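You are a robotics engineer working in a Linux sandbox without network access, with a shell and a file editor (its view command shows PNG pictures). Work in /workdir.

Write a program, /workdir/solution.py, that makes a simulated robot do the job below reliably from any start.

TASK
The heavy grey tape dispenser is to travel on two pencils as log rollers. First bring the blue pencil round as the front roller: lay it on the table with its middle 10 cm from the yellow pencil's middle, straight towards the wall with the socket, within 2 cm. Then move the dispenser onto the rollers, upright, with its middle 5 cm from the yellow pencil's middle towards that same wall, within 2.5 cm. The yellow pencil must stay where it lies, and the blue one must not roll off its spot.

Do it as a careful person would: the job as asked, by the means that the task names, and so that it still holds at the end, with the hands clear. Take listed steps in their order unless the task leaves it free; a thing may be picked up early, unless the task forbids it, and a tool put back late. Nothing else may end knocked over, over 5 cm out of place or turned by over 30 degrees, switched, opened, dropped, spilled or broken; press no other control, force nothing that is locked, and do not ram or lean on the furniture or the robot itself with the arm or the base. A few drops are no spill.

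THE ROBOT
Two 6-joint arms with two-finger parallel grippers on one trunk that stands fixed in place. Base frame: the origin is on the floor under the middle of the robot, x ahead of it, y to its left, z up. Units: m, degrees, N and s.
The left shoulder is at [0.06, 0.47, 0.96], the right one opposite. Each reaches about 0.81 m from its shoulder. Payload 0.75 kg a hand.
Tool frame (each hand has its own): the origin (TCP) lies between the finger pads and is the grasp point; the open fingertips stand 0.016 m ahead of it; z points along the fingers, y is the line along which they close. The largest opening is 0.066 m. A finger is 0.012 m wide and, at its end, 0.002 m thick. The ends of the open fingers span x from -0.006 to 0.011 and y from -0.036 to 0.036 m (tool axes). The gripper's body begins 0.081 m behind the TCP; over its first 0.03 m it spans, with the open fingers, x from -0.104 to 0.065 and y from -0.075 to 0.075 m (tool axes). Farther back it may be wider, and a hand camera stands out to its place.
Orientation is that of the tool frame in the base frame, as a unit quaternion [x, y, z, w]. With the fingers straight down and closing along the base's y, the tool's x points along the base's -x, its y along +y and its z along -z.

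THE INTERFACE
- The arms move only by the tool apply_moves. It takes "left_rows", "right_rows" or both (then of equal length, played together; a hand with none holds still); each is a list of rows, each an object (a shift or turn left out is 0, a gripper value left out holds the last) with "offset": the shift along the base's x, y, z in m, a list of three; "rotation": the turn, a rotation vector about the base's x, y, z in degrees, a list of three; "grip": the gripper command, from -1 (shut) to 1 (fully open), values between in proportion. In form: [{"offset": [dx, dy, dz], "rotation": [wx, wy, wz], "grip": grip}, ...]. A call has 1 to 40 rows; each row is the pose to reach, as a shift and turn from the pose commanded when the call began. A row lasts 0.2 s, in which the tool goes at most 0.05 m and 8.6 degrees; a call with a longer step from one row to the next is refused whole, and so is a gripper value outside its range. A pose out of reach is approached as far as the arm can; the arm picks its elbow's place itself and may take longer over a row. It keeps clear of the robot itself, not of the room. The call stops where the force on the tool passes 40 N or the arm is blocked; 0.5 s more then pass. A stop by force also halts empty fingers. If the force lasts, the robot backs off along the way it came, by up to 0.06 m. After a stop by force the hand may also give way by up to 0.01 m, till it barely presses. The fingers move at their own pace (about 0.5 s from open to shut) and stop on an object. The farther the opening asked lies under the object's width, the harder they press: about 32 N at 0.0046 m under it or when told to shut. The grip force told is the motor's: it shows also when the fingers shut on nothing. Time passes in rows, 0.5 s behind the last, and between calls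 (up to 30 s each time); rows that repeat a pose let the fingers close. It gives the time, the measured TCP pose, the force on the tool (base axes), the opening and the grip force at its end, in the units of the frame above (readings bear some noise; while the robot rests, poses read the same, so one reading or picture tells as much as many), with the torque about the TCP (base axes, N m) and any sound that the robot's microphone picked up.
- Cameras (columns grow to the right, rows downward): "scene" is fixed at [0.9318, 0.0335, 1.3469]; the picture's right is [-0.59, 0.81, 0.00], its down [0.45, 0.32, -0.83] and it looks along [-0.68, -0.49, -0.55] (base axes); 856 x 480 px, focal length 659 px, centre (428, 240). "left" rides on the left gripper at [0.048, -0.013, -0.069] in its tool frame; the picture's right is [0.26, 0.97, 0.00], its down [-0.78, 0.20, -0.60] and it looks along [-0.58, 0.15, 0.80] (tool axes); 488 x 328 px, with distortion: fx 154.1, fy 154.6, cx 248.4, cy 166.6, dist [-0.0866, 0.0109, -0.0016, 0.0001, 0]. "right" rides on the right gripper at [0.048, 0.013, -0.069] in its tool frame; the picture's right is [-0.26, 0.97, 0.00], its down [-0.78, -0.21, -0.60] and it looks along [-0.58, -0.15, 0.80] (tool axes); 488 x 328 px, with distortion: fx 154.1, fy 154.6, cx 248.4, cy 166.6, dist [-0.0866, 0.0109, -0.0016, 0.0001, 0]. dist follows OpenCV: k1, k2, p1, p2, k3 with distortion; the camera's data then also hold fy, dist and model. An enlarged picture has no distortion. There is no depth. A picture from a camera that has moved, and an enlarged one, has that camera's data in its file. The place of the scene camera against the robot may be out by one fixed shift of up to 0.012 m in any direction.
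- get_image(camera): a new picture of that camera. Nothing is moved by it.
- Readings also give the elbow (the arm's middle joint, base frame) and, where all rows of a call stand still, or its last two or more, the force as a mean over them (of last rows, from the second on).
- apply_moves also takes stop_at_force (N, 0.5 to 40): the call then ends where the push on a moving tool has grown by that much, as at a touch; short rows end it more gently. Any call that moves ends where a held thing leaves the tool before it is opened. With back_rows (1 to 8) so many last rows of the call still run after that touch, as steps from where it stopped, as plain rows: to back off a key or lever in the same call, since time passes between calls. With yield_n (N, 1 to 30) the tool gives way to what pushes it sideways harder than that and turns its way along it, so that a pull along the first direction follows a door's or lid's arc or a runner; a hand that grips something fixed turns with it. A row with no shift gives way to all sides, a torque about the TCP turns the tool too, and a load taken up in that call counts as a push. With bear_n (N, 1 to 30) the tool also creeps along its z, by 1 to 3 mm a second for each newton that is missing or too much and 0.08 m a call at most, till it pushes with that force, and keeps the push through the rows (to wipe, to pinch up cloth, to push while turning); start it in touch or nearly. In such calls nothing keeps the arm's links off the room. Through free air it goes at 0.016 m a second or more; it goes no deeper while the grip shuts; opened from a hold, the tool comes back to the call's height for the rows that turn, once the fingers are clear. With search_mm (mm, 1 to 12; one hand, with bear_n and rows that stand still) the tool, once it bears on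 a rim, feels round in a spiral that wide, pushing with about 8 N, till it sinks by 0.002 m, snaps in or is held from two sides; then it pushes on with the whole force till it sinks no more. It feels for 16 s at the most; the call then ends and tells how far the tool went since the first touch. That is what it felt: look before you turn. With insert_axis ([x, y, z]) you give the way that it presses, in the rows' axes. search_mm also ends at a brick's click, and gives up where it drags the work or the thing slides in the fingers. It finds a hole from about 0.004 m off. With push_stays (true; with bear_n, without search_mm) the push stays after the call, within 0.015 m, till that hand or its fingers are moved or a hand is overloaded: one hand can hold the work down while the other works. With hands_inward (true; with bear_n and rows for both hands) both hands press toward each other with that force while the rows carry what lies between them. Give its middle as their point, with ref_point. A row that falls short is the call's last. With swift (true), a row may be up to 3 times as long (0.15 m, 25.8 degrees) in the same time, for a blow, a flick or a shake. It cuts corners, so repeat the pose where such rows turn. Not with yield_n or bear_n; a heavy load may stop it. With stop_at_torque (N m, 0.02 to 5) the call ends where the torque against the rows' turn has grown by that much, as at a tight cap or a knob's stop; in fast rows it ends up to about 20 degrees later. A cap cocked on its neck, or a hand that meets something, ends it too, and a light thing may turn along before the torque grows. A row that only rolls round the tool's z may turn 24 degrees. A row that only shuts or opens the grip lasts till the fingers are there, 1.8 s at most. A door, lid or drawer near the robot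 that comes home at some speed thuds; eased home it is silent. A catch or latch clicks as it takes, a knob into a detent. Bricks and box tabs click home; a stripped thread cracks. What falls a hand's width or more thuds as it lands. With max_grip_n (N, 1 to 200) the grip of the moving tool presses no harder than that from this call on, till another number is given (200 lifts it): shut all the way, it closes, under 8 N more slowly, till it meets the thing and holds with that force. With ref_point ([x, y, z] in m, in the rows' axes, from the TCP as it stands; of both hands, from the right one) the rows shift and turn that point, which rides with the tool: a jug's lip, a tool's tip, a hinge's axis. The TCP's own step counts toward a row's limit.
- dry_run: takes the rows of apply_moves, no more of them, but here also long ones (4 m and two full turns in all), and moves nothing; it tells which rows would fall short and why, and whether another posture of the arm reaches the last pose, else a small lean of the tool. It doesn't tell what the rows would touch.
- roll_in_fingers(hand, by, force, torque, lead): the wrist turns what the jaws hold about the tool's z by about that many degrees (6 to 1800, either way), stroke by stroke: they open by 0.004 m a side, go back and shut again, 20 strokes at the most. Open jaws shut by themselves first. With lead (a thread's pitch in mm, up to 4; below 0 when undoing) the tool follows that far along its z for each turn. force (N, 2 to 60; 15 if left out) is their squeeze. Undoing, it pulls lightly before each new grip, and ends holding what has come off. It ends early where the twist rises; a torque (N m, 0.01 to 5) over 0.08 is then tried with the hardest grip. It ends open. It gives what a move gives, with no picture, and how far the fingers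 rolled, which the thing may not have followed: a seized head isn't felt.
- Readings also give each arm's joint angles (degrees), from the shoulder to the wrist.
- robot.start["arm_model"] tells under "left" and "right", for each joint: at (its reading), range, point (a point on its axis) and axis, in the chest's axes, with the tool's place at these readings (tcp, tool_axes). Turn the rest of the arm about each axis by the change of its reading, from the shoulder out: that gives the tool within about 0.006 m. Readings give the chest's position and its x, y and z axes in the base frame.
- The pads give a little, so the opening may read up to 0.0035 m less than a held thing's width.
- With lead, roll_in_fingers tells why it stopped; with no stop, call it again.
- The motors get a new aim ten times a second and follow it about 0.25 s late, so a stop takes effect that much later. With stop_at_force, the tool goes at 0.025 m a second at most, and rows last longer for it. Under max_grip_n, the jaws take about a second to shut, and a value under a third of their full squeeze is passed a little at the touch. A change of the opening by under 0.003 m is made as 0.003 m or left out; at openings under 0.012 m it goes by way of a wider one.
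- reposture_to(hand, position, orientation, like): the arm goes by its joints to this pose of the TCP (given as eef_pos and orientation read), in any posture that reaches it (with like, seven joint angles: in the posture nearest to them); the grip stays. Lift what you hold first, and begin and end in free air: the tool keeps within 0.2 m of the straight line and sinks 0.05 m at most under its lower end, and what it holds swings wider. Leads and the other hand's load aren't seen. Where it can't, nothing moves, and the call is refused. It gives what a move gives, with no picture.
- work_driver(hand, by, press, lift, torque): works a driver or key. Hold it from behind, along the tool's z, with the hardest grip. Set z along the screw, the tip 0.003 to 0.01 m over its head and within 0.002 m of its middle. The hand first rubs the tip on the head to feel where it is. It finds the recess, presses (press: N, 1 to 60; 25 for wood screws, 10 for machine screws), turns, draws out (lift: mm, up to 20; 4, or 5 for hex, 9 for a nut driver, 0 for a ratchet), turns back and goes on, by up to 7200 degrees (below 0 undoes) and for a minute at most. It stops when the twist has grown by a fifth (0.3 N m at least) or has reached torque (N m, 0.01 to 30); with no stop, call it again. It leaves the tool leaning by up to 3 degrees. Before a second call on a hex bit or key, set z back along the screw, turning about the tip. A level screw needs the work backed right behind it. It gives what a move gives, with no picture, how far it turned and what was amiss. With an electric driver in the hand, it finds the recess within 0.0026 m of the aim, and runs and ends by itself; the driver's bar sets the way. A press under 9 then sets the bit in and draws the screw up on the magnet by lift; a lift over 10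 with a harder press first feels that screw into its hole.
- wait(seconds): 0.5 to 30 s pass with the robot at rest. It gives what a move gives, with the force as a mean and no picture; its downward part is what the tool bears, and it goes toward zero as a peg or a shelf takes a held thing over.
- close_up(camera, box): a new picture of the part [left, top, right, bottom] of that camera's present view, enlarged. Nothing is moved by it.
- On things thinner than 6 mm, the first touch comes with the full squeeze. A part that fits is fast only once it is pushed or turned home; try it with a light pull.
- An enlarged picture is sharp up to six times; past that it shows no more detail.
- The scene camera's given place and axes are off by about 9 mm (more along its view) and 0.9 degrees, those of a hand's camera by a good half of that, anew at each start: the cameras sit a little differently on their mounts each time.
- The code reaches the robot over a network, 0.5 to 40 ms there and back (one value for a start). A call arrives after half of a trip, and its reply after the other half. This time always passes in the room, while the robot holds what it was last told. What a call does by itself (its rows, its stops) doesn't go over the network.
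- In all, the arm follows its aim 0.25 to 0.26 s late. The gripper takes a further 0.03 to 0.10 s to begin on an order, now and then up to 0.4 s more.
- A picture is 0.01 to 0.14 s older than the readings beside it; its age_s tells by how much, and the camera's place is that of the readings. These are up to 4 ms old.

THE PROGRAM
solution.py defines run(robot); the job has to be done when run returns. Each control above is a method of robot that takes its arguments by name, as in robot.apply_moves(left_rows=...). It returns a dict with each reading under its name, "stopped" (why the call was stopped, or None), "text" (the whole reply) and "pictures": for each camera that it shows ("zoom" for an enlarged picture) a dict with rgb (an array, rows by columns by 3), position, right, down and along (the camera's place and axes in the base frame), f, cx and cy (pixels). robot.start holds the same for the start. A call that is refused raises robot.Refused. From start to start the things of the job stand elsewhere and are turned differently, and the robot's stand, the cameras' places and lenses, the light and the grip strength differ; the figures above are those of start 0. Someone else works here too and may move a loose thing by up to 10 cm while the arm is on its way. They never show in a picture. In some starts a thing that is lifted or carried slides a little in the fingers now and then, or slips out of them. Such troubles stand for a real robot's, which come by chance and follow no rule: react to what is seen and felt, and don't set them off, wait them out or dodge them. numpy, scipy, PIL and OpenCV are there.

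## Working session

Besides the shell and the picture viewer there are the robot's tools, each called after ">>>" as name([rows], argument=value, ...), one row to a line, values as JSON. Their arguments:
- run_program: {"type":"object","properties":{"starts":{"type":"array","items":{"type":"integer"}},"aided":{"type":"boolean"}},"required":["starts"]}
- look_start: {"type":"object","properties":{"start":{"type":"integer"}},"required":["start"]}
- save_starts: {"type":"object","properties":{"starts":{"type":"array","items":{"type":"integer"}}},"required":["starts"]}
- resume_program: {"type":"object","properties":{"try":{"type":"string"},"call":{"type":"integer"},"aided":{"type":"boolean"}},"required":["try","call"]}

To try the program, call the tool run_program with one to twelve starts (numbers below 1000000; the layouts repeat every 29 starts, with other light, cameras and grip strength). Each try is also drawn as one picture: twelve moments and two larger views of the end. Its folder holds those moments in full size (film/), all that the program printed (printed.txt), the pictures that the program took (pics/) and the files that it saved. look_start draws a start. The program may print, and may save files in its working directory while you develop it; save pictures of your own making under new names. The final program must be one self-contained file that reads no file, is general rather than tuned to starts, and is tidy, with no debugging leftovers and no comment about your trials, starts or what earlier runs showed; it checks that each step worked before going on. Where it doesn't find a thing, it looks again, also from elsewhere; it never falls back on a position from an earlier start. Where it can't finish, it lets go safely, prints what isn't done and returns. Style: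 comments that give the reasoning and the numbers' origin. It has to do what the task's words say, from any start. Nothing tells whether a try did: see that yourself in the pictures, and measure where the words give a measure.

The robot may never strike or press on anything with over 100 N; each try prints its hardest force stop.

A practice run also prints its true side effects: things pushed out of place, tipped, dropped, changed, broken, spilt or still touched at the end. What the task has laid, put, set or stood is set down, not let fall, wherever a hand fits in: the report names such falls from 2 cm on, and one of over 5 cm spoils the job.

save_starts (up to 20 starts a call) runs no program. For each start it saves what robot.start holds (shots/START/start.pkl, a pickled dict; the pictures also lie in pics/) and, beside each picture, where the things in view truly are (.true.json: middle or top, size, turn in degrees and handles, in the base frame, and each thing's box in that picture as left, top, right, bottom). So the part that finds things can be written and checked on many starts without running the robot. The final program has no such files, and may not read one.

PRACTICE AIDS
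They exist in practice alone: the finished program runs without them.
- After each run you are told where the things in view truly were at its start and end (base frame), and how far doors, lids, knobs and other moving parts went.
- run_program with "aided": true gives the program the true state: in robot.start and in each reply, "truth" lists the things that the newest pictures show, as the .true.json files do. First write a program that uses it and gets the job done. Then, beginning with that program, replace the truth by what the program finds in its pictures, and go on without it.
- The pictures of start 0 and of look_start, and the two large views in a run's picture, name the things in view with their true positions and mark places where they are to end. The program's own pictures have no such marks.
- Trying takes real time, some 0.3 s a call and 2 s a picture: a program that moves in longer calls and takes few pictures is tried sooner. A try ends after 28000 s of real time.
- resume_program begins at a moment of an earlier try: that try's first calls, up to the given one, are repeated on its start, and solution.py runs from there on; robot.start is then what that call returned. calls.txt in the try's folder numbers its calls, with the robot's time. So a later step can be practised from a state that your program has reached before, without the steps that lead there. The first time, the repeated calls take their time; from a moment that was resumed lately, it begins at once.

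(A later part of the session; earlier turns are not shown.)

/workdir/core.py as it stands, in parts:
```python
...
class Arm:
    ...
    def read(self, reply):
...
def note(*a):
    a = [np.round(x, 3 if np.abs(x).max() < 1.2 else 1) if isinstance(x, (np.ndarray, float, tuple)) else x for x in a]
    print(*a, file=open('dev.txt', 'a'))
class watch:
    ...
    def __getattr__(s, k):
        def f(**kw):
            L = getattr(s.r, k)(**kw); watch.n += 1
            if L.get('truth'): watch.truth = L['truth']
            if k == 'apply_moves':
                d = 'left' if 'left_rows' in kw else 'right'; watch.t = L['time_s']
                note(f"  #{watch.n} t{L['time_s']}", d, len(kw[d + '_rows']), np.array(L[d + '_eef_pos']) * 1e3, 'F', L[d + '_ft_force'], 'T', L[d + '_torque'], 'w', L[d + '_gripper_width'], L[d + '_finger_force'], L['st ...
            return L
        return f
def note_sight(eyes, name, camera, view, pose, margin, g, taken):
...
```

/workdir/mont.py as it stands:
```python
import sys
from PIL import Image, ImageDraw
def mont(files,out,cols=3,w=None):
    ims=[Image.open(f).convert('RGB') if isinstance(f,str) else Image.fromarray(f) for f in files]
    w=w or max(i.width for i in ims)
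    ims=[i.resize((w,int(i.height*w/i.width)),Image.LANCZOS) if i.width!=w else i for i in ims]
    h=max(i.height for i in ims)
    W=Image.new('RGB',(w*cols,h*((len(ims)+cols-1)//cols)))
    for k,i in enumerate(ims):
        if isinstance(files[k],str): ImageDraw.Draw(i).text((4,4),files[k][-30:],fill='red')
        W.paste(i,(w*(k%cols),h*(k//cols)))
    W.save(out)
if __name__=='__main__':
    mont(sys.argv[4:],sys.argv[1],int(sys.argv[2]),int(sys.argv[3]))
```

```bash
cd /workdir && cut -c1-170 runs/006_start2/dev.txt
```

```text
  #1 t3.6 left 15 [ 300.8  470.1 1056.8] F [2.2, -1.1, -8.0] T [0.06, -0.34, 0.06] w 0.066 0.0   
go left [0.3  0.47 1.05] left [-0.9 -0.  -6.7]
  #2 t6.7 right 13 [ 301.8 -468.8 1054.1] F [9.4, 0.9, 0.2] T [-0.08, -0.38, 0.0] w 0.066 0.1   
go right [ 0.3  -0.47  1.05] left [-2.1 -1.1 -4. ]
reset yellow None
see #4 yellow scene 0.04 whole [327.6 -35.2 -90.3] [0.2 0.2 4. ] err [5.6, -29.2, -0.3]
reset blue [0.2 0.2 4. ]
see #5 blue scene 0.04 whole [ 403.4 -168.9  -90.2] [0. 0. 4.] err [4.4, -28.9, -0.2]
reset dispenser [0. 0. 4.]
see #6 dispenser scene 0.04 whole [386.3 111.9   0.3] [ 6.8  2.4 94. ] err [5.3, -18.1, 0.3]
plan blue right 0.0 [ 0.427 -0.025  0.76 ]
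  #7 t14.8 right 20 [ 402.4 -160.4  952.7] F [-13.6, -13.5, -3.8] T [0.33, -0.27, -0.03] w 0.066 0.0   
go right [ 0.404 -0.158  0.96 ] left [2.  2.  7.3]
tips right False 0 [0. 0. 0. 0. 0. 0.] [ 6.8  2.4 94. ]
see #9 yellow right 0.03 part [324.  -24.1 -89.6] [1.4 1.3 3. ] err [2.0, -18.1, 0.4]
see #10 blue right 0.03 whole [ 402.6 -146.1  -89.6] [2.7 2.5 4. ] err [3.6, -6.1, 0.4]
see #11 dispenser right 0.03 whole [376.8 125.8   0.3] [ 7.5  2.9 44. ] err [-4.2, -4.2, 0.3]
plan blue right 0.0 [ 0.418 -0.01   0.76 ]
  #12 t16.8 right 2 [ 396.8 -142.4  955.4] F [-11.4, -12.0, -1.3] T [-0.16, 0.3, -0.05] w 0.066 0.1   
go right [ 0.396 -0.144  0.96 ] left [-1.1  1.5  1.2]
tips right False 0 [-0.7 -0.1 -1.6 -0.  -0.   0.1] [ 7.5  2.9 44. ]
see #14 yellow right 0.03 whole [317.9 -10.7 -89.7] [0.2 0.1 4. ] err [-4.1, -4.7, 0.3]
see #15 blue right 0.03 whole [ 396.8 -144.3  -89.6] [2.1 0.7 4. ] err [-2.2, -4.3, 0.4]
see #16 dispenser right 0.03 whole [376.8 125.9   0.3] [ 6.6  1.5 43. ] err [-4.2, -4.1, 0.3]
  #17 t19.9 right 8 [ 394.5 -139.5  864.7] F [2.1, 2.4, 6.5] T [-0.36, 0.24, 0.02] w 0.066 0.1   
go right [ 0.396 -0.141  0.866] left [ 1.   0.7 -1.8]
tips right False 0 [-0.8 -0.  -1.5 -0.  -0.   0.1] [ 6.6  1.5 43. ]
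see #19 blue right 0.03 whole [ 397.1 -143.   -89.7] [1.4 1.3 4. ] err [-1.9, -3.0, 0.3]
  #20 t21.5 right 5 [ 396.2 -138.5  814.6] F [2.0, 3.2, 5.3] T [-0.35, 0.19, 0.02] w 0.066 0.1   
go right [ 0.397 -0.141  0.816] left [ 1.199  0.586 -0.443]
tips right False 0 [-0.7  0.6 -2.3 -0.  -0.   0.1] [1.4 1.3 4. ]
see #22 blue right 0.03 part [ 397.7 -142.6  -89.7] [0.7 0.6 3. ] err [-1.3, -2.6, 0.3]
  #23 t22.7 right 3 [ 397.9 -139.1  793.9] F [-9.0, -8.1, 4.7] T [-0.38, 0.24, 0.05] w 0.03 0.0   
go right [ 0.398 -0.14   0.796] left [0.2 1.7 1.2]
  #24 t23.8 right 3 [ 396.9 -134.3  782.4] F [-2.2, -2.2, 5.6] T [-0.37, 0.24, 0.04] w 0.03 0.1   
go right [ 0.398 -0.14   0.782] left [ 1.1 -3.1 -1.3]
  #25 t24.8 right 2 [ 398.3 -138.3  777.2] F [-11.4, -10.5, 3.1] T [0.33, -0.23, -0.04] w 0.03 0.1   
go right [ 0.398 -0.14   0.779] left [-0.258  0.853  0.894]
  #26 t25.7 right 2 [ 398.7 -138.3  775.4] F [1.6, 0.1, 8.5] T [-0.36, 0.47, -0.03] w 0.03 0.5   
go right [ 0.398 -0.14   0.776] left [-0.671  0.857 -0.301]
  #27 t26.6 right 2 [ 398.8 -138.2  775.4] F [-3.8, -6.0, 10.3] T [-0.25, 0.41, -0.01] w 0.03 1.5   
go right [ 0.398 -0.14   0.773] left [-0.8  0.8 -3.3]
touch 0.301
  #28 t27.3 right 1 [ 398.5 -138.3  775.7] F [-10.1, -9.6, 0.1] T [0.24, -0.34, 0.09] w 0.03 0.0   
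  #29 t28.8 right 4 [ 398.6 -138.1  775.8] F [-1.1, -1.0, 0.3] T [-0.24, 0.12, 0.05] w 0.006 32.4   
  #30 t30.1 right 4 [ 398.2 -139.2  798.9] F [1.8, 0.1, -8.5] T [0.24, -0.1, -0.08] w 0.006 32.1   
go right [ 0.398 -0.14   0.806] left [-0.1  1.7  6.2]
  #31 t31.0 right 2 [ 397.2 -136.1  806. ] F [14.6, 13.5, -5.2] T [-0.36, 0.24, 0.03] w 0.006 32.8   
go right [ 0.398 -0.14   0.806] left [ 0.8 -1.4 -0.9]
  #32 t32.6 right 5 [ 404.  -104.8  808. ] F [-8.9, -10.0, 2.2] T [-0.05, 0.15, -0.03] w 0.006 32.5   
go right [ 0.403 -0.107  0.806] left [-0.6  0.7 -2.8]
  #33 t34.1 right 5 [408.  -69.6 803.9] F [-14.4, -17.1, 1.9] T [0.27, -0.36, 0.12] w 0.006 32.7   
go right [ 0.409 -0.073  0.806] left [ 0.8 -1.1  1.2]
  #34 t35.6 right 5 [415.6 -39.2 804.5] F [-16.3, -20.9, 2.1] T [0.42, -0.24, 0.0] w 0.006 33.3   
go right [ 0.415 -0.04   0.806] left [-1.4  1.9  0.6]
  #35 t37.1 right 5 [418.8  -2.5 803.5] F [-21.0, -27.0, 1.3] T [0.25, -0.33, 0.03] w 0.006 33.0   
go right [ 0.42  -0.006  0.806] left [ 0.8 -1.4  1.6]
  #36 t38.0 right 2 [419.5  -5.7 794.6] F [9.4, 12.9, 2.8] T [-0.26, 0.36, 0.01] w 0.006 33.0   
go right [ 0.42  -0.006  0.798] left [0.1 1.8 2.5]
  #37 t38.9 right 2 [419.5  -3.6 792.5] F [2.9, 2.7, 2.6] T [-0.38, 0.17, -0.03] w 0.006 33.5   
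go right [ 0.42  -0.006  0.795] left [ 0.  -0.3  1.6]
  #38 t39.9 right 2 [419.7  -3.6 792.4] F [-13.0, -17.9, 3.6] T [-0.12, 0.2, 0.02] w 0.006 33.0   
go right [ 0.42  -0.006  0.792] left [-0.1 -0.3 -1.3]
  #39 t40.8 right 2 [419.5  -3.7 787.5] F [7.1, 8.7, 3.3] T [-0.3, 0.35, -0.03] w 0.006 32.9   
go right [ 0.42  -0.006  0.789] left [ 0.034 -0.213  0.646]
  #40 t41.7 right 2 [420.2  -1.8 788.1] F [-21.0, -25.8, 2.2] T [0.29, -0.35, 0.06] w 0.006 33.5   
go right [ 0.42  -0.006  0.786] left [-0.7 -2.1 -3. ]
  #41 t42.6 right 2 [421.1  -4.4 782.7] F [5.9, 8.6, 4.2] T [-0.29, 0.32, 0.03] w 0.006 33.0   
go right [ 0.42  -0.006  0.783] left [-1.6  0.5 -0.5]
  #42 t43.5 right 2 [419.6  -3.3 781.9] F [-19.4, -24.7, 3.3] T [-0.16, -0.04, -0.01] w 0.006 33.5   
go right [ 0.42  -0.006  0.78 ] left [-0.1 -0.6 -2.8]
  #43 t44.4 right 2 [419.7  -3.4 778.8] F [-19.1, -23.6, 3.5] T [-0.35, 0.16, -0.03] w 0.006 32.7   
go right [ 0.42  -0.006  0.777] left [-0.2 -0.5 -2.7]
  #44 t45.3 right 2 [420.9  -3.4 776.3] F [4.9, 5.4, 5.1] T [-0.27, 0.3, -0.05] w 0.006 33.2   
go right [ 0.42  -0.006  0.774] left [-1.4 -0.5 -3.1]
touch 1.136
  #45 t46.0 right 1 [421.2  -2.6 776. ] F [12.7, 16.9, 1.4] T [-0.38, 0.3, 0.02] w 0.006 32.7   
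  #46 t47.5 right 4 [421.4  -2.7 776.2] F [-4.2, -7.2, -1.3] T [0.37, -0.15, 0.02] w 0.023 0.0   
  #47 t48.7 right 3 [419.7  -4.3 783.6] F [2.6, 3.2, -8.3] T [0.28, -0.14, 0.01] w 0.023 0.0   
go right [ 0.422 -0.005  0.792] left [1.5 1.5 7.6]
  #48 t50.4 right 6 [422.1  -1.  815.5] F [1.4, 2.4, -7.6] T [0.36, -0.18, 0.03] w 0.023 0.1   
go right [ 0.421 -0.005  0.817] left [-1.3 -2.   0.7]
  #49 t52.3 right 7 [421.1  -2.1 862.1] F [-0.6, -1.1, -8.1] T [0.39, -0.17, -0.01] w 0.023 0.0   
go right [ 0.421 -0.006  0.862] left [-1.055 -1.177 -0.865]
  #50 t53.8 right 5 [414.8 -11.9 960.6] F [-1.6, -0.5, -9.0] T [0.26, -0.3, -0.03] w 0.066 0.0   
go right [ 0.413 -0.019  0.96 ] left [-1.9 -4.2 -1.8]
tips right False 0 [-0.7  0.6 -2.6 -0.1 -0.   0.1] [0.7 0.6 3. ]
see #52 yellow right 0.03 part [320.2  -9.3 -89.7] [0.2 0.2 3. ] err [-1.8, -3.3, 0.3]
see #53 blue right 0.03 whole [421.5  -7.3 -89.7] [0.8 0.6 4. ] err [-0.5, -3.3, 0.3]
see #54 dispenser right 0.03 NONE   err 
see #55 dispenser right 0.12 NONE   err 
plan dispenser left 0.0 [ 0.371 -0.009  0.767]
  #56 t60.6 right 21 [ 302.7 -469.5 1068.4] F [13.5, 0.4, 4.7] T [0.09, -0.44, 0.04] w 0.066 0.0   
go right [ 0.3  -0.47  1.05] left [ -1.5  -0.2 -19. ]
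  #57 t64.4 left 16 [379.1 127.3 951.6] F [-11.8, 14.1, -3.7] T [-0.3, -0.14, -0.06] w 0.066 0.2   
go left [0.38  0.127 0.96 ] left [ 0.5 -0.6  8.4]
tips left True 1 [ 2.6 -0.2  3.2  0.   0.1 -0.1] [1.1 1.1 4. ]
see #59 yellow left 0.03 whole [322.3 -10.2 -90. ] [2.6 2.5 4. ] err [0.3, -4.2, -0.0]
see #60 blue left 0.03 whole [422.5  -7.6 -90.1] [0.9 0.7 4. ] err [0.5, -3.6, -0.1]
see #61 dispenser left 0.03 whole [379.1 125.6   0.2] [  9.3   4.  107. ] err [-1.9, -4.4, 0.2]
  #62 t67.2 left 5 [381.8 125.7 903.1] F [2.0, -1.4, 6.9] T [0.21, 0.26, 0.09] w 0.066 0.0   
go left [0.379 0.126 0.904] left [ 0.725 -0.677 -0.338]
tips left True 2 [ 2.6  0.1  3.3  0.2  0.1 -0.2] [0.3 0.1 4. ]
see #64 dispenser left 0.03 whole [378.5 126.    0.2] [  3.9   0.7 102. ] err [-2.5, -4.0, 0.2]
  #65 t69.4 left 4 [381.1 126.7 868.2] F [1.7, -2.1, 5.6] T [0.28, 0.2, 0.04] w 0.066 0.1   
go left [0.378 0.126 0.869] left [ 0.7   -0.862 -0.364]
see #66 dispenser left 0.03 whole [378.1 126.4   0.3] [  3.6   0.6 100. ] err [-2.9, -3.6, 0.3]
  #67 t71.5 left 4 [381.3 126.  837.1] F [2.3, -1.9, 5.7] T [0.22, 0.23, -0.01] w 0.066 0.0   
go left [0.378 0.126 0.839] left [0.001 0.453 0.54 ]
see #68 dispenser left 0.03 whole [378.3 126.7   0.2] [ 6.6  1.2 89. ] err [-2.7, -3.3, 0.2]
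  #69 t73.6 left 4 [381.9 128.3 827.2] F [0.7, -3.2, 5.9] T [0.3, 0.17, 0.01] w 0.066 0.0   
go left [0.378 0.127 0.829] left [-0.3 -1.4 -0.5]
  #70 t74.7 left 3 [380.  127.6 818.6] F [-6.0, 7.5, 3.6] T [0.22, 0.27, 0.04] w 0.066 0.1   
go left [0.378 0.127 0.822] left [ 1.6 -0.7  1.1]
  #71 t75.8 left 3 [381.7 126.1 813.2] F [-2.4, 1.3, 4.5] T [0.1, 0.01, -0.05] w 0.066 0.1   
go left [0.378 0.127 0.815] left [-0.18   0.778 -0.545]
  #72 t76.9 left 3 [381.4 126.7 806.3] F [0.1, 0.2, 5.1] T [0.15, 0.25, 0.0] w 0.066 0.0   
go left [0.378 0.127 0.808] left [ 0.061  0.052 -0.552]
  #73 t78.0 left 3 [379.5 127.9 796.3] F [-2.0, 0.6, 5.8] T [0.28, 0.18, -0.15] w 0.066 0.1   
go left [0.378 0.127 0.8  ] left [ 1.9 -1.1  1.4]
  #74 t79.1 left 3 [382.9 127.4 790. ] F [-1.5, 0.1, 4.7] T [0.22, 0.28, 0.11] w 0.066 0.0   
go left [0.378 0.127 0.792] left [-1.6 -0.7 -0.2]
  #75 t80.2 left 3 [380.9 125.7 782.5] F [0.2, -0.9, 3.9] T [0.29, 0.12, -0.05] w 0.066 0.1   
go left [0.378 0.127 0.784] left [ 0.336  0.995 -0.751]
  #76 t81.8 left 4 [381.  126.4 782.2] F [6.0, -4.8, 8.0] T [0.55, 0.59, 0.05] w 0.058 32.7   
  #77 t83.1 left 4 [377.9 128.3 798.2] F [0.5, -0.9, -16.9] T [-0.27, -0.19, 0.02] w 0.058 33.1   
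go left [0.378 0.127 0.814] left [ 3.6 -1.5 13.5]
  #78 t84.2 left 3 [382.8 126.8 811.7] F [12.3, -14.2, -13.9] T [0.06, -0.11, 0.0] w 0.058 33.1   
go left [0.378 0.127 0.814] left [-1.3 -0.   0.1]
  #79 t85.7 left 5 [380.   92.6 817.7] F [-10.8, 14.6, -3.5] T [-0.28, -0.19, -0.02] w 0.058 33.1   
go left [0.376 0.093 0.814] left [-0.6 -0.1 -5.9]
  #80 t87.7 left 5 [380.2  56.7 818.3] F [-11.1, 17.7, 2.7] T [-0.25, -0.1, -0.05] w 0.058 33.3   
go left [0.374 0.059 0.814] left [-2.8  1.6 -6.5]
  #81 t89.2 left 5 [378.9  23.9 817.8] F [-10.4, 20.2, 8.1] T [-0.08, -0.06, -0.02] w 0.058 33.3   
go left [0.372 0.025 0.814] left [-3.7  0.2 -6.1]
  #82 t90.8 left 5 [376.6  -9.8 817.5] F [-10.5, 21.4, 12.1] T [-0.14, -0.16, -0.1] w 0.058 32.4   
go left [ 0.37  -0.009  0.814] left [-3.5 -0.2 -5.9]
  #83 t91.9 left 3 [376.6 -13.3 815.6] F [11.5, -11.3, 25.9] T [0.52, 0.49, -0.09] w 0.058 31.3   
go left [ 0.37  -0.009  0.806] left [ -3.5   3.3 -11.9]
  #84 t92.8 left 2 [376.4 -13.4 815.3] F [-8.5, 20.4, 27.4] T [0.14, 0.04, 0.01] w 0.058 31.5   
go left [ 0.37  -0.009  0.803] left [ -3.3   3.3 -14.6]
touch 26.2
  #85 t93.6 left 1 [376.2 -14.  815.4] F [0.5, 4.5, 17.0] T [0.24, 0.26, -0.03] w 0.058 31.6   
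  #86 t95.1 left 4 [368.7 -12.4 799.1] F [0.7, -0.7, 4.7] T [0.3, 0.08, -0.02] w 0.066 0.0   
  #87 t96.2 left 3 [366.3 -10.7 799.5] F [7.6, -12.1, -5.0] T [-0.32, -0.11, -0.04] w 0.066 0.0   
go left [ 0.365 -0.012  0.816] left [ 2.5 -1.8 14.6]
  #88 t97.9 left 6 [368.1 -11.5 835.3] F [-1.2, 0.2, -7.9] T [-0.25, -0.23, -0.05] w 0.066 0.1   
go left [ 0.365 -0.012  0.841] left [ 0.9 -1.1  3.8]
  #89 t100.0 left 8 [370.1 -15.8 883.4] F [2.1, -5.4, -6.3] T [-0.07, -0.11, 0.01] w 0.066 0.0   
go left [ 0.365 -0.012  0.886] left [-0.8  2.8  0.7]
  #90 t101.6 left 5 [372.4  -5.1 965.9] F [-0.6, -1.0, -7.8] T [-0.3, -0.09, 0.02] w 0.066 0.1   
go left [ 0.366 -0.002  0.967] left [-2.7  2.  -1. ]
see #91 yellow left 0.03 NONE   err 
see #92 yellow left 0.12 part REJECTED  [178.1  76.3   3. ] err 
see #93 yellow left 0.04 part REJECTED  [209.  153.2   3. ] err 
see #94 blue left 0.03 NONE   err 
see #95 blue left 0.12 part REJECTED  [171.5  95.3   3. ] err 
see #96 blue left 0.04 part REJECTED  [191.3 155.3   3. ] err 
see #97 dispenser left 0.03 whole [372.6 -14.3  -0.8] [  3.2   0.1 100. ] err [-4.4, -3.3, 0.2]
  #98 t107.4 left 21 [ 301.7  476.7 1067.8] F [4.2, -1.0, -5.2] T [-0.06, -0.33, 0.03] w 0.066 0.1   
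go left [0.3  0.47 1.05] left [  1.6  -1.4 -18.9]
```

View /workdir/runs/006_start2/film.png

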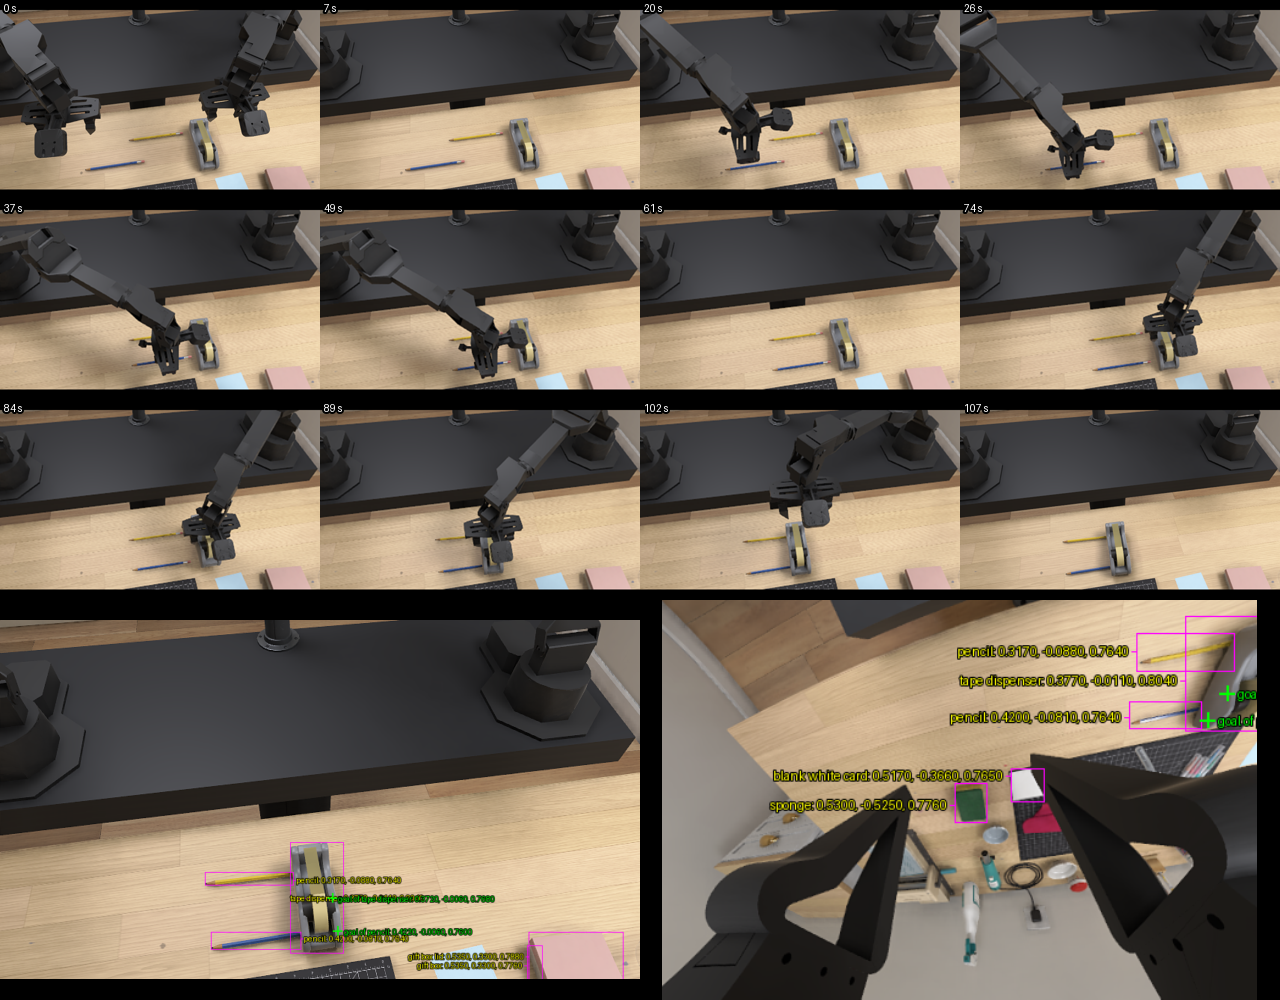

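```bash
cd /workdir && python3 - <<'E'
s=open('src/z_dev.py').read()
s=s.replace("""            return L
        return f""","""                if L[d + '_finger_force'] > 10 and L[d + '_gripper_width'] > .03 and L.get('truth'):
                    note('     TRUE', [{k: v for k, v in t.items() if k not in ('name', 'size', 'box')} for t in L['truth'] if t['name'] == 'tape dispenser'])
            return L
        return f""")
open('src/z_dev.py','w').write(s)
E
cat core.py > solution.py; cat >> solution.py <<'E'
def run(robot):
    def tr(L): return [{k:v for k,v in t.items() if k not in('name','size')} for t in L['truth'] if t['name']=='tape dispenser']
    # side view from the right hand
    robot.apply_moves(right_rows=[dict(offset=[.07*k/14,.25*k/14,-.17*k/14],rotation=[55*k/14,0,0]) for k in range(1,15)])
    for i,o in enumerate([[0,0,0],[0,0,.015],[0,0,.01],[0,0,.01],[0,0,.01],[0,0,0],[0,0,0],[0,0,.02],[0,-.03,0],[0,-.03,0],[0,0,0]]):
        L=robot.apply_moves(left_rows=[dict(offset=(np.array(o)*k/3).tolist()) for k in (1,2,3,3)])
        P=robot.get_image(camera='right');robot.get_image(camera='left')
        print(L['time_s'],L['left_eef_pos'],L['left_ft_force'],L['left_torque'],L['left_gripper_width'],L['stopped'],tr(P))
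E
```

```text
(no output)
```

>>> resume_program(try="006_start2", call=76, aided=true)

```text
start 2: the program ran to its end; ended at 101 s after 34 calls; force stops 0; side effects: tape dispenser is still touched; picture: runs/007_start2/film.png
truly, at the start (base frame, m): pencil middle [0.399, -0.14, 0.764], turned -90.0 degrees; table front strip top [0.325, -0.17, 0.76], turned -90.0 degrees; tape dispenser middle [0.381, 0.13, 0.796], turned 0.0 degrees; pencil middle [0.322, -0.006, 0.764], turned -90.0 degrees; blue card middle [0.535, 0.185, 0.76], its own corners [[0.476, 0.222, 0.76], [0.481, 0.14, 0.76], [0.594, 0.148, 0.76], [0.589, 0.23, 0.76]], 100% lying open; water brush middle [0.514, -0.119, 0.772], turned 147.0 degrees; pen cap middle [0.536, 0.046, 0.771], turned -105.0 degrees; gift box lid middle [0.535, 0.33, 0.788], turned -94.0 degrees; blank white card middle [0.517, -0.366, 0.765], its own corners [[0.475, -0.422, 0.765], [0.557, -0.423, 0.765], [0.559, -0.31, 0.765], [0.477, -0.309, 0.765]], 100% lying open; gift box middle [0.535, 0.33, 0.776], turned -94.0 degrees; harbour brush pen middle [0.588, 0.03, 0.77], turned -105.0 degrees; lagoon brush pen middle [0.606, 0.037, 0.77], turned 72.0 degrees; flamingo card middle [0.619, -0.098, 0.765], its own corners [[0.557, -0.065, 0.765], [0.568, -0.147, 0.765], [0.68, -0.131, 0.765], [0.669, -0.05, 0.765]], 100% lying open; terry cloth middle [0.644, -0.268, 0.772], its own corners [[0.656, -0.173, 0.768], [0.629, -0.319, 0.768], [0.631, -0.402, 0.772], [0.604, -0.191, 0.781]], 52% lying open; glass craft mat middle [0.65, -0.171, 0.762], turned -90.0 degrees; rubber stamp middle [0.655, 0.26, 0.772], turned -96.0 degrees
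truly, at the end (base frame, m): pencil middle [0.414, -0.045, 0.764], turned -90.0 degrees; table front strip top [0.325, -0.17, 0.76], turned -90.0 degrees; tape dispenser middle [0.377, 0.071, 0.796], turned -1.0 degrees; pencil middle [0.312, -0.043, 0.764], turned -95.0 degrees; pen cap middle [0.553, 0.054, 0.771], turned 72.0 degrees; blue card middle [0.535, 0.185, 0.76], its own corners [[0.476, 0.222, 0.76], [0.481, 0.14, 0.76], [0.594, 0.148, 0.76], [0.589, 0.23, 0.76]], 100% lying open; water brush middle [0.514, -0.119, 0.772], turned 147.0 degrees; harbour brush pen middle [0.588, 0.03, 0.77], turned -105.0 degrees; blank white card middle [0.517, -0.366, 0.765], its own corners [[0.475, -0.422, 0.765], [0.557, -0.423, 0.765], [0.559, -0.31, 0.765], [0.477, -0.309, 0.765]], 100% lying open; lagoon brush pen middle [0.606, 0.037, 0.77], turned 72.0 degrees; brush head middle [0.57, -0.078, 0.772], turned 151.0 degrees; melon brush pen middle [0.599, -0.014, 0.77], turned -103.0 degrees; foxglove brush pen middle [0.613, 0.01, 0.77], turned -95.0 degrees; rosehip brush pen middle [0.609, -0.003, 0.77], turned 74.0 degrees; water brush cap middle [0.66, 0.115, 0.78], turned -90.0 degrees; flamingo card middle [0.619, -0.098, 0.765], its own corners [[0.557, -0.065, 0.765], [0.568, -0.147, 0.765], [0.68, -0.131, 0.765], [0.669, -0.05, 0.765]], 100% lying open
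86.6 [0.3808, 0.1264, 0.7822] [4.0, -2.8, 7.5] [0.5, 0.5, 0.06] 0.0576 None [{'centre': [0.381, 0.129, 0.796], 'yaw': 0.0, 'tilt': 0, 'foot_top_z': [0.76, 0.832]}]
87.9 [0.3771, 0.1294, 0.7827] [2.0, -0.9, -7.9] [-0.36, -0.42, 0.04] 0.0576 None [{'centre': [0.377, 0.132, 0.796], 'yaw': 0.0, 'tilt': 1, 'foot_top_z': [0.76, 0.833]}]
89.2 [0.3737, 0.1326, 0.7833] [1.5, -0.8, -12.5] [-0.28, -0.36, -0.03] 0.0576 None [{'centre': [0.374, 0.135, 0.797], 'yaw': 0.0, 'tilt': 2, 'foot_top_z': [0.76, 0.834]}]
90.6 [0.3722, 0.1346, 0.7865] [1.2, -1.0, -17.0] [-0.23, -0.29, -0.06] 0.0576 None [{'centre': [0.372, 0.136, 0.801], 'yaw': 0.0, 'tilt': 3, 'foot_top_z': [0.762, 0.839]}]
91.9 [0.3723, 0.134, 0.7967] [1.1, -0.3, -16.8] [-0.19, -0.34, -0.07] 0.0576 None [{'centre': [0.372, 0.136, 0.811], 'yaw': 0.0, 'tilt': 3, 'foot_top_z': [0.772, 0.849]}]
93.2 [0.3725, 0.1335, 0.7974] [2.4, -3.2, -15.0] [-0.16, -0.29, -0.09] 0.0576 None [{'centre': [0.373, 0.136, 0.811], 'yaw': 0.0, 'tilt': 3, 'foot_top_z': [0.773, 0.85]}]
94.6 [0.3728, 0.1331, 0.7979] [3.8, -3.2, -15.3] [-0.15, -0.25, -0.09] 0.0576 None [{'centre': [0.373, 0.135, 0.812], 'yaw': 0.0, 'tilt': 3, 'foot_top_z': [0.774, 0.85]}]
95.9 [0.3727, 0.1328, 0.8163] [-0.7, -0.5, -16.4] [-0.2, -0.32, 0.0] 0.0576 None [{'centre': [0.373, 0.135, 0.83], 'yaw': 0.0, 'tilt': 3, 'foot_top_z': [0.792, 0.869]}]
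98.2 [0.378, 0.0955, 0.843] [0.3, -0.5, 0.3] [0.11, -0.02, -0.03] 0.0186 stopped in row 4 (left hand): the held thing left the tool; the commanded pose is now the measured one [{'centre': [0.376, 0.094, 0.799], 'yaw': -2.0, 'tilt': 7, 'foot_top_z': [0.76, 0.839]}]
99.6 [0.3783, 0.0693, 0.8405] [-13.0, 18.1, -4.0] [-0.15, -0.22, -0.09] 0.0186 None [{'centre': [0.377, 0.072, 0.796], 'yaw': -1.0, 'tilt': 1, 'foot_top_z': [0.76, 0.833]}]
100.9 [0.3782, 0.0688, 0.8405] [-10.9, 16.1, -4.1] [-0.14, -0.27, -0.06] 0.0186 None [{'centre': [0.377, 0.071, 0.796], 'yaw': -1.0, 'tilt': 1, 'foot_top_z': [0.76, 0.833]}]
```

```bash
cd /workdir && ls runs/007_start2/pics/*.png | tr '\n' ' '; cd runs/007_start2/pics; python3 ../../../mont.py /workdir/pics/a.png 3 488 $(ls *_right.png | tail -11 | sed -n '1p;8p;9p') $(ls *_left.png | tail -11| sed -n '1p;8p;9p')
```

```text
runs/007_start2/pics/094_right.png runs/007_start2/pics/095_left.png runs/007_start2/pics/097_right.png runs/007_start2/pics/098_left.png runs/007_start2/pics/100_right.png runs/007_start2/pics/101_left.png runs/007_start2/pics/104_right.png runs/007_start2/pics/105_left.png runs/007_start2/pics/107_right.png runs/007_start2/pics/108_left.png runs/007_start2/pics/110_right.png runs/007_start2/pics/111_left.png runs/007_start2/pics/113_right.png runs/007_start2/pics/114_left.png runs/007_start2/pics/117_right.png runs/007_start2/pics/118_left.png runs/007_start2/pics/120_right.png runs/007_start2/pics/121_left.png runs/007_start2/pics/123_right.png runs/007_start2/pics/124_left.png runs/007_start2/pics/126_right.png runs/007_start2/pics/127_left.png 
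```

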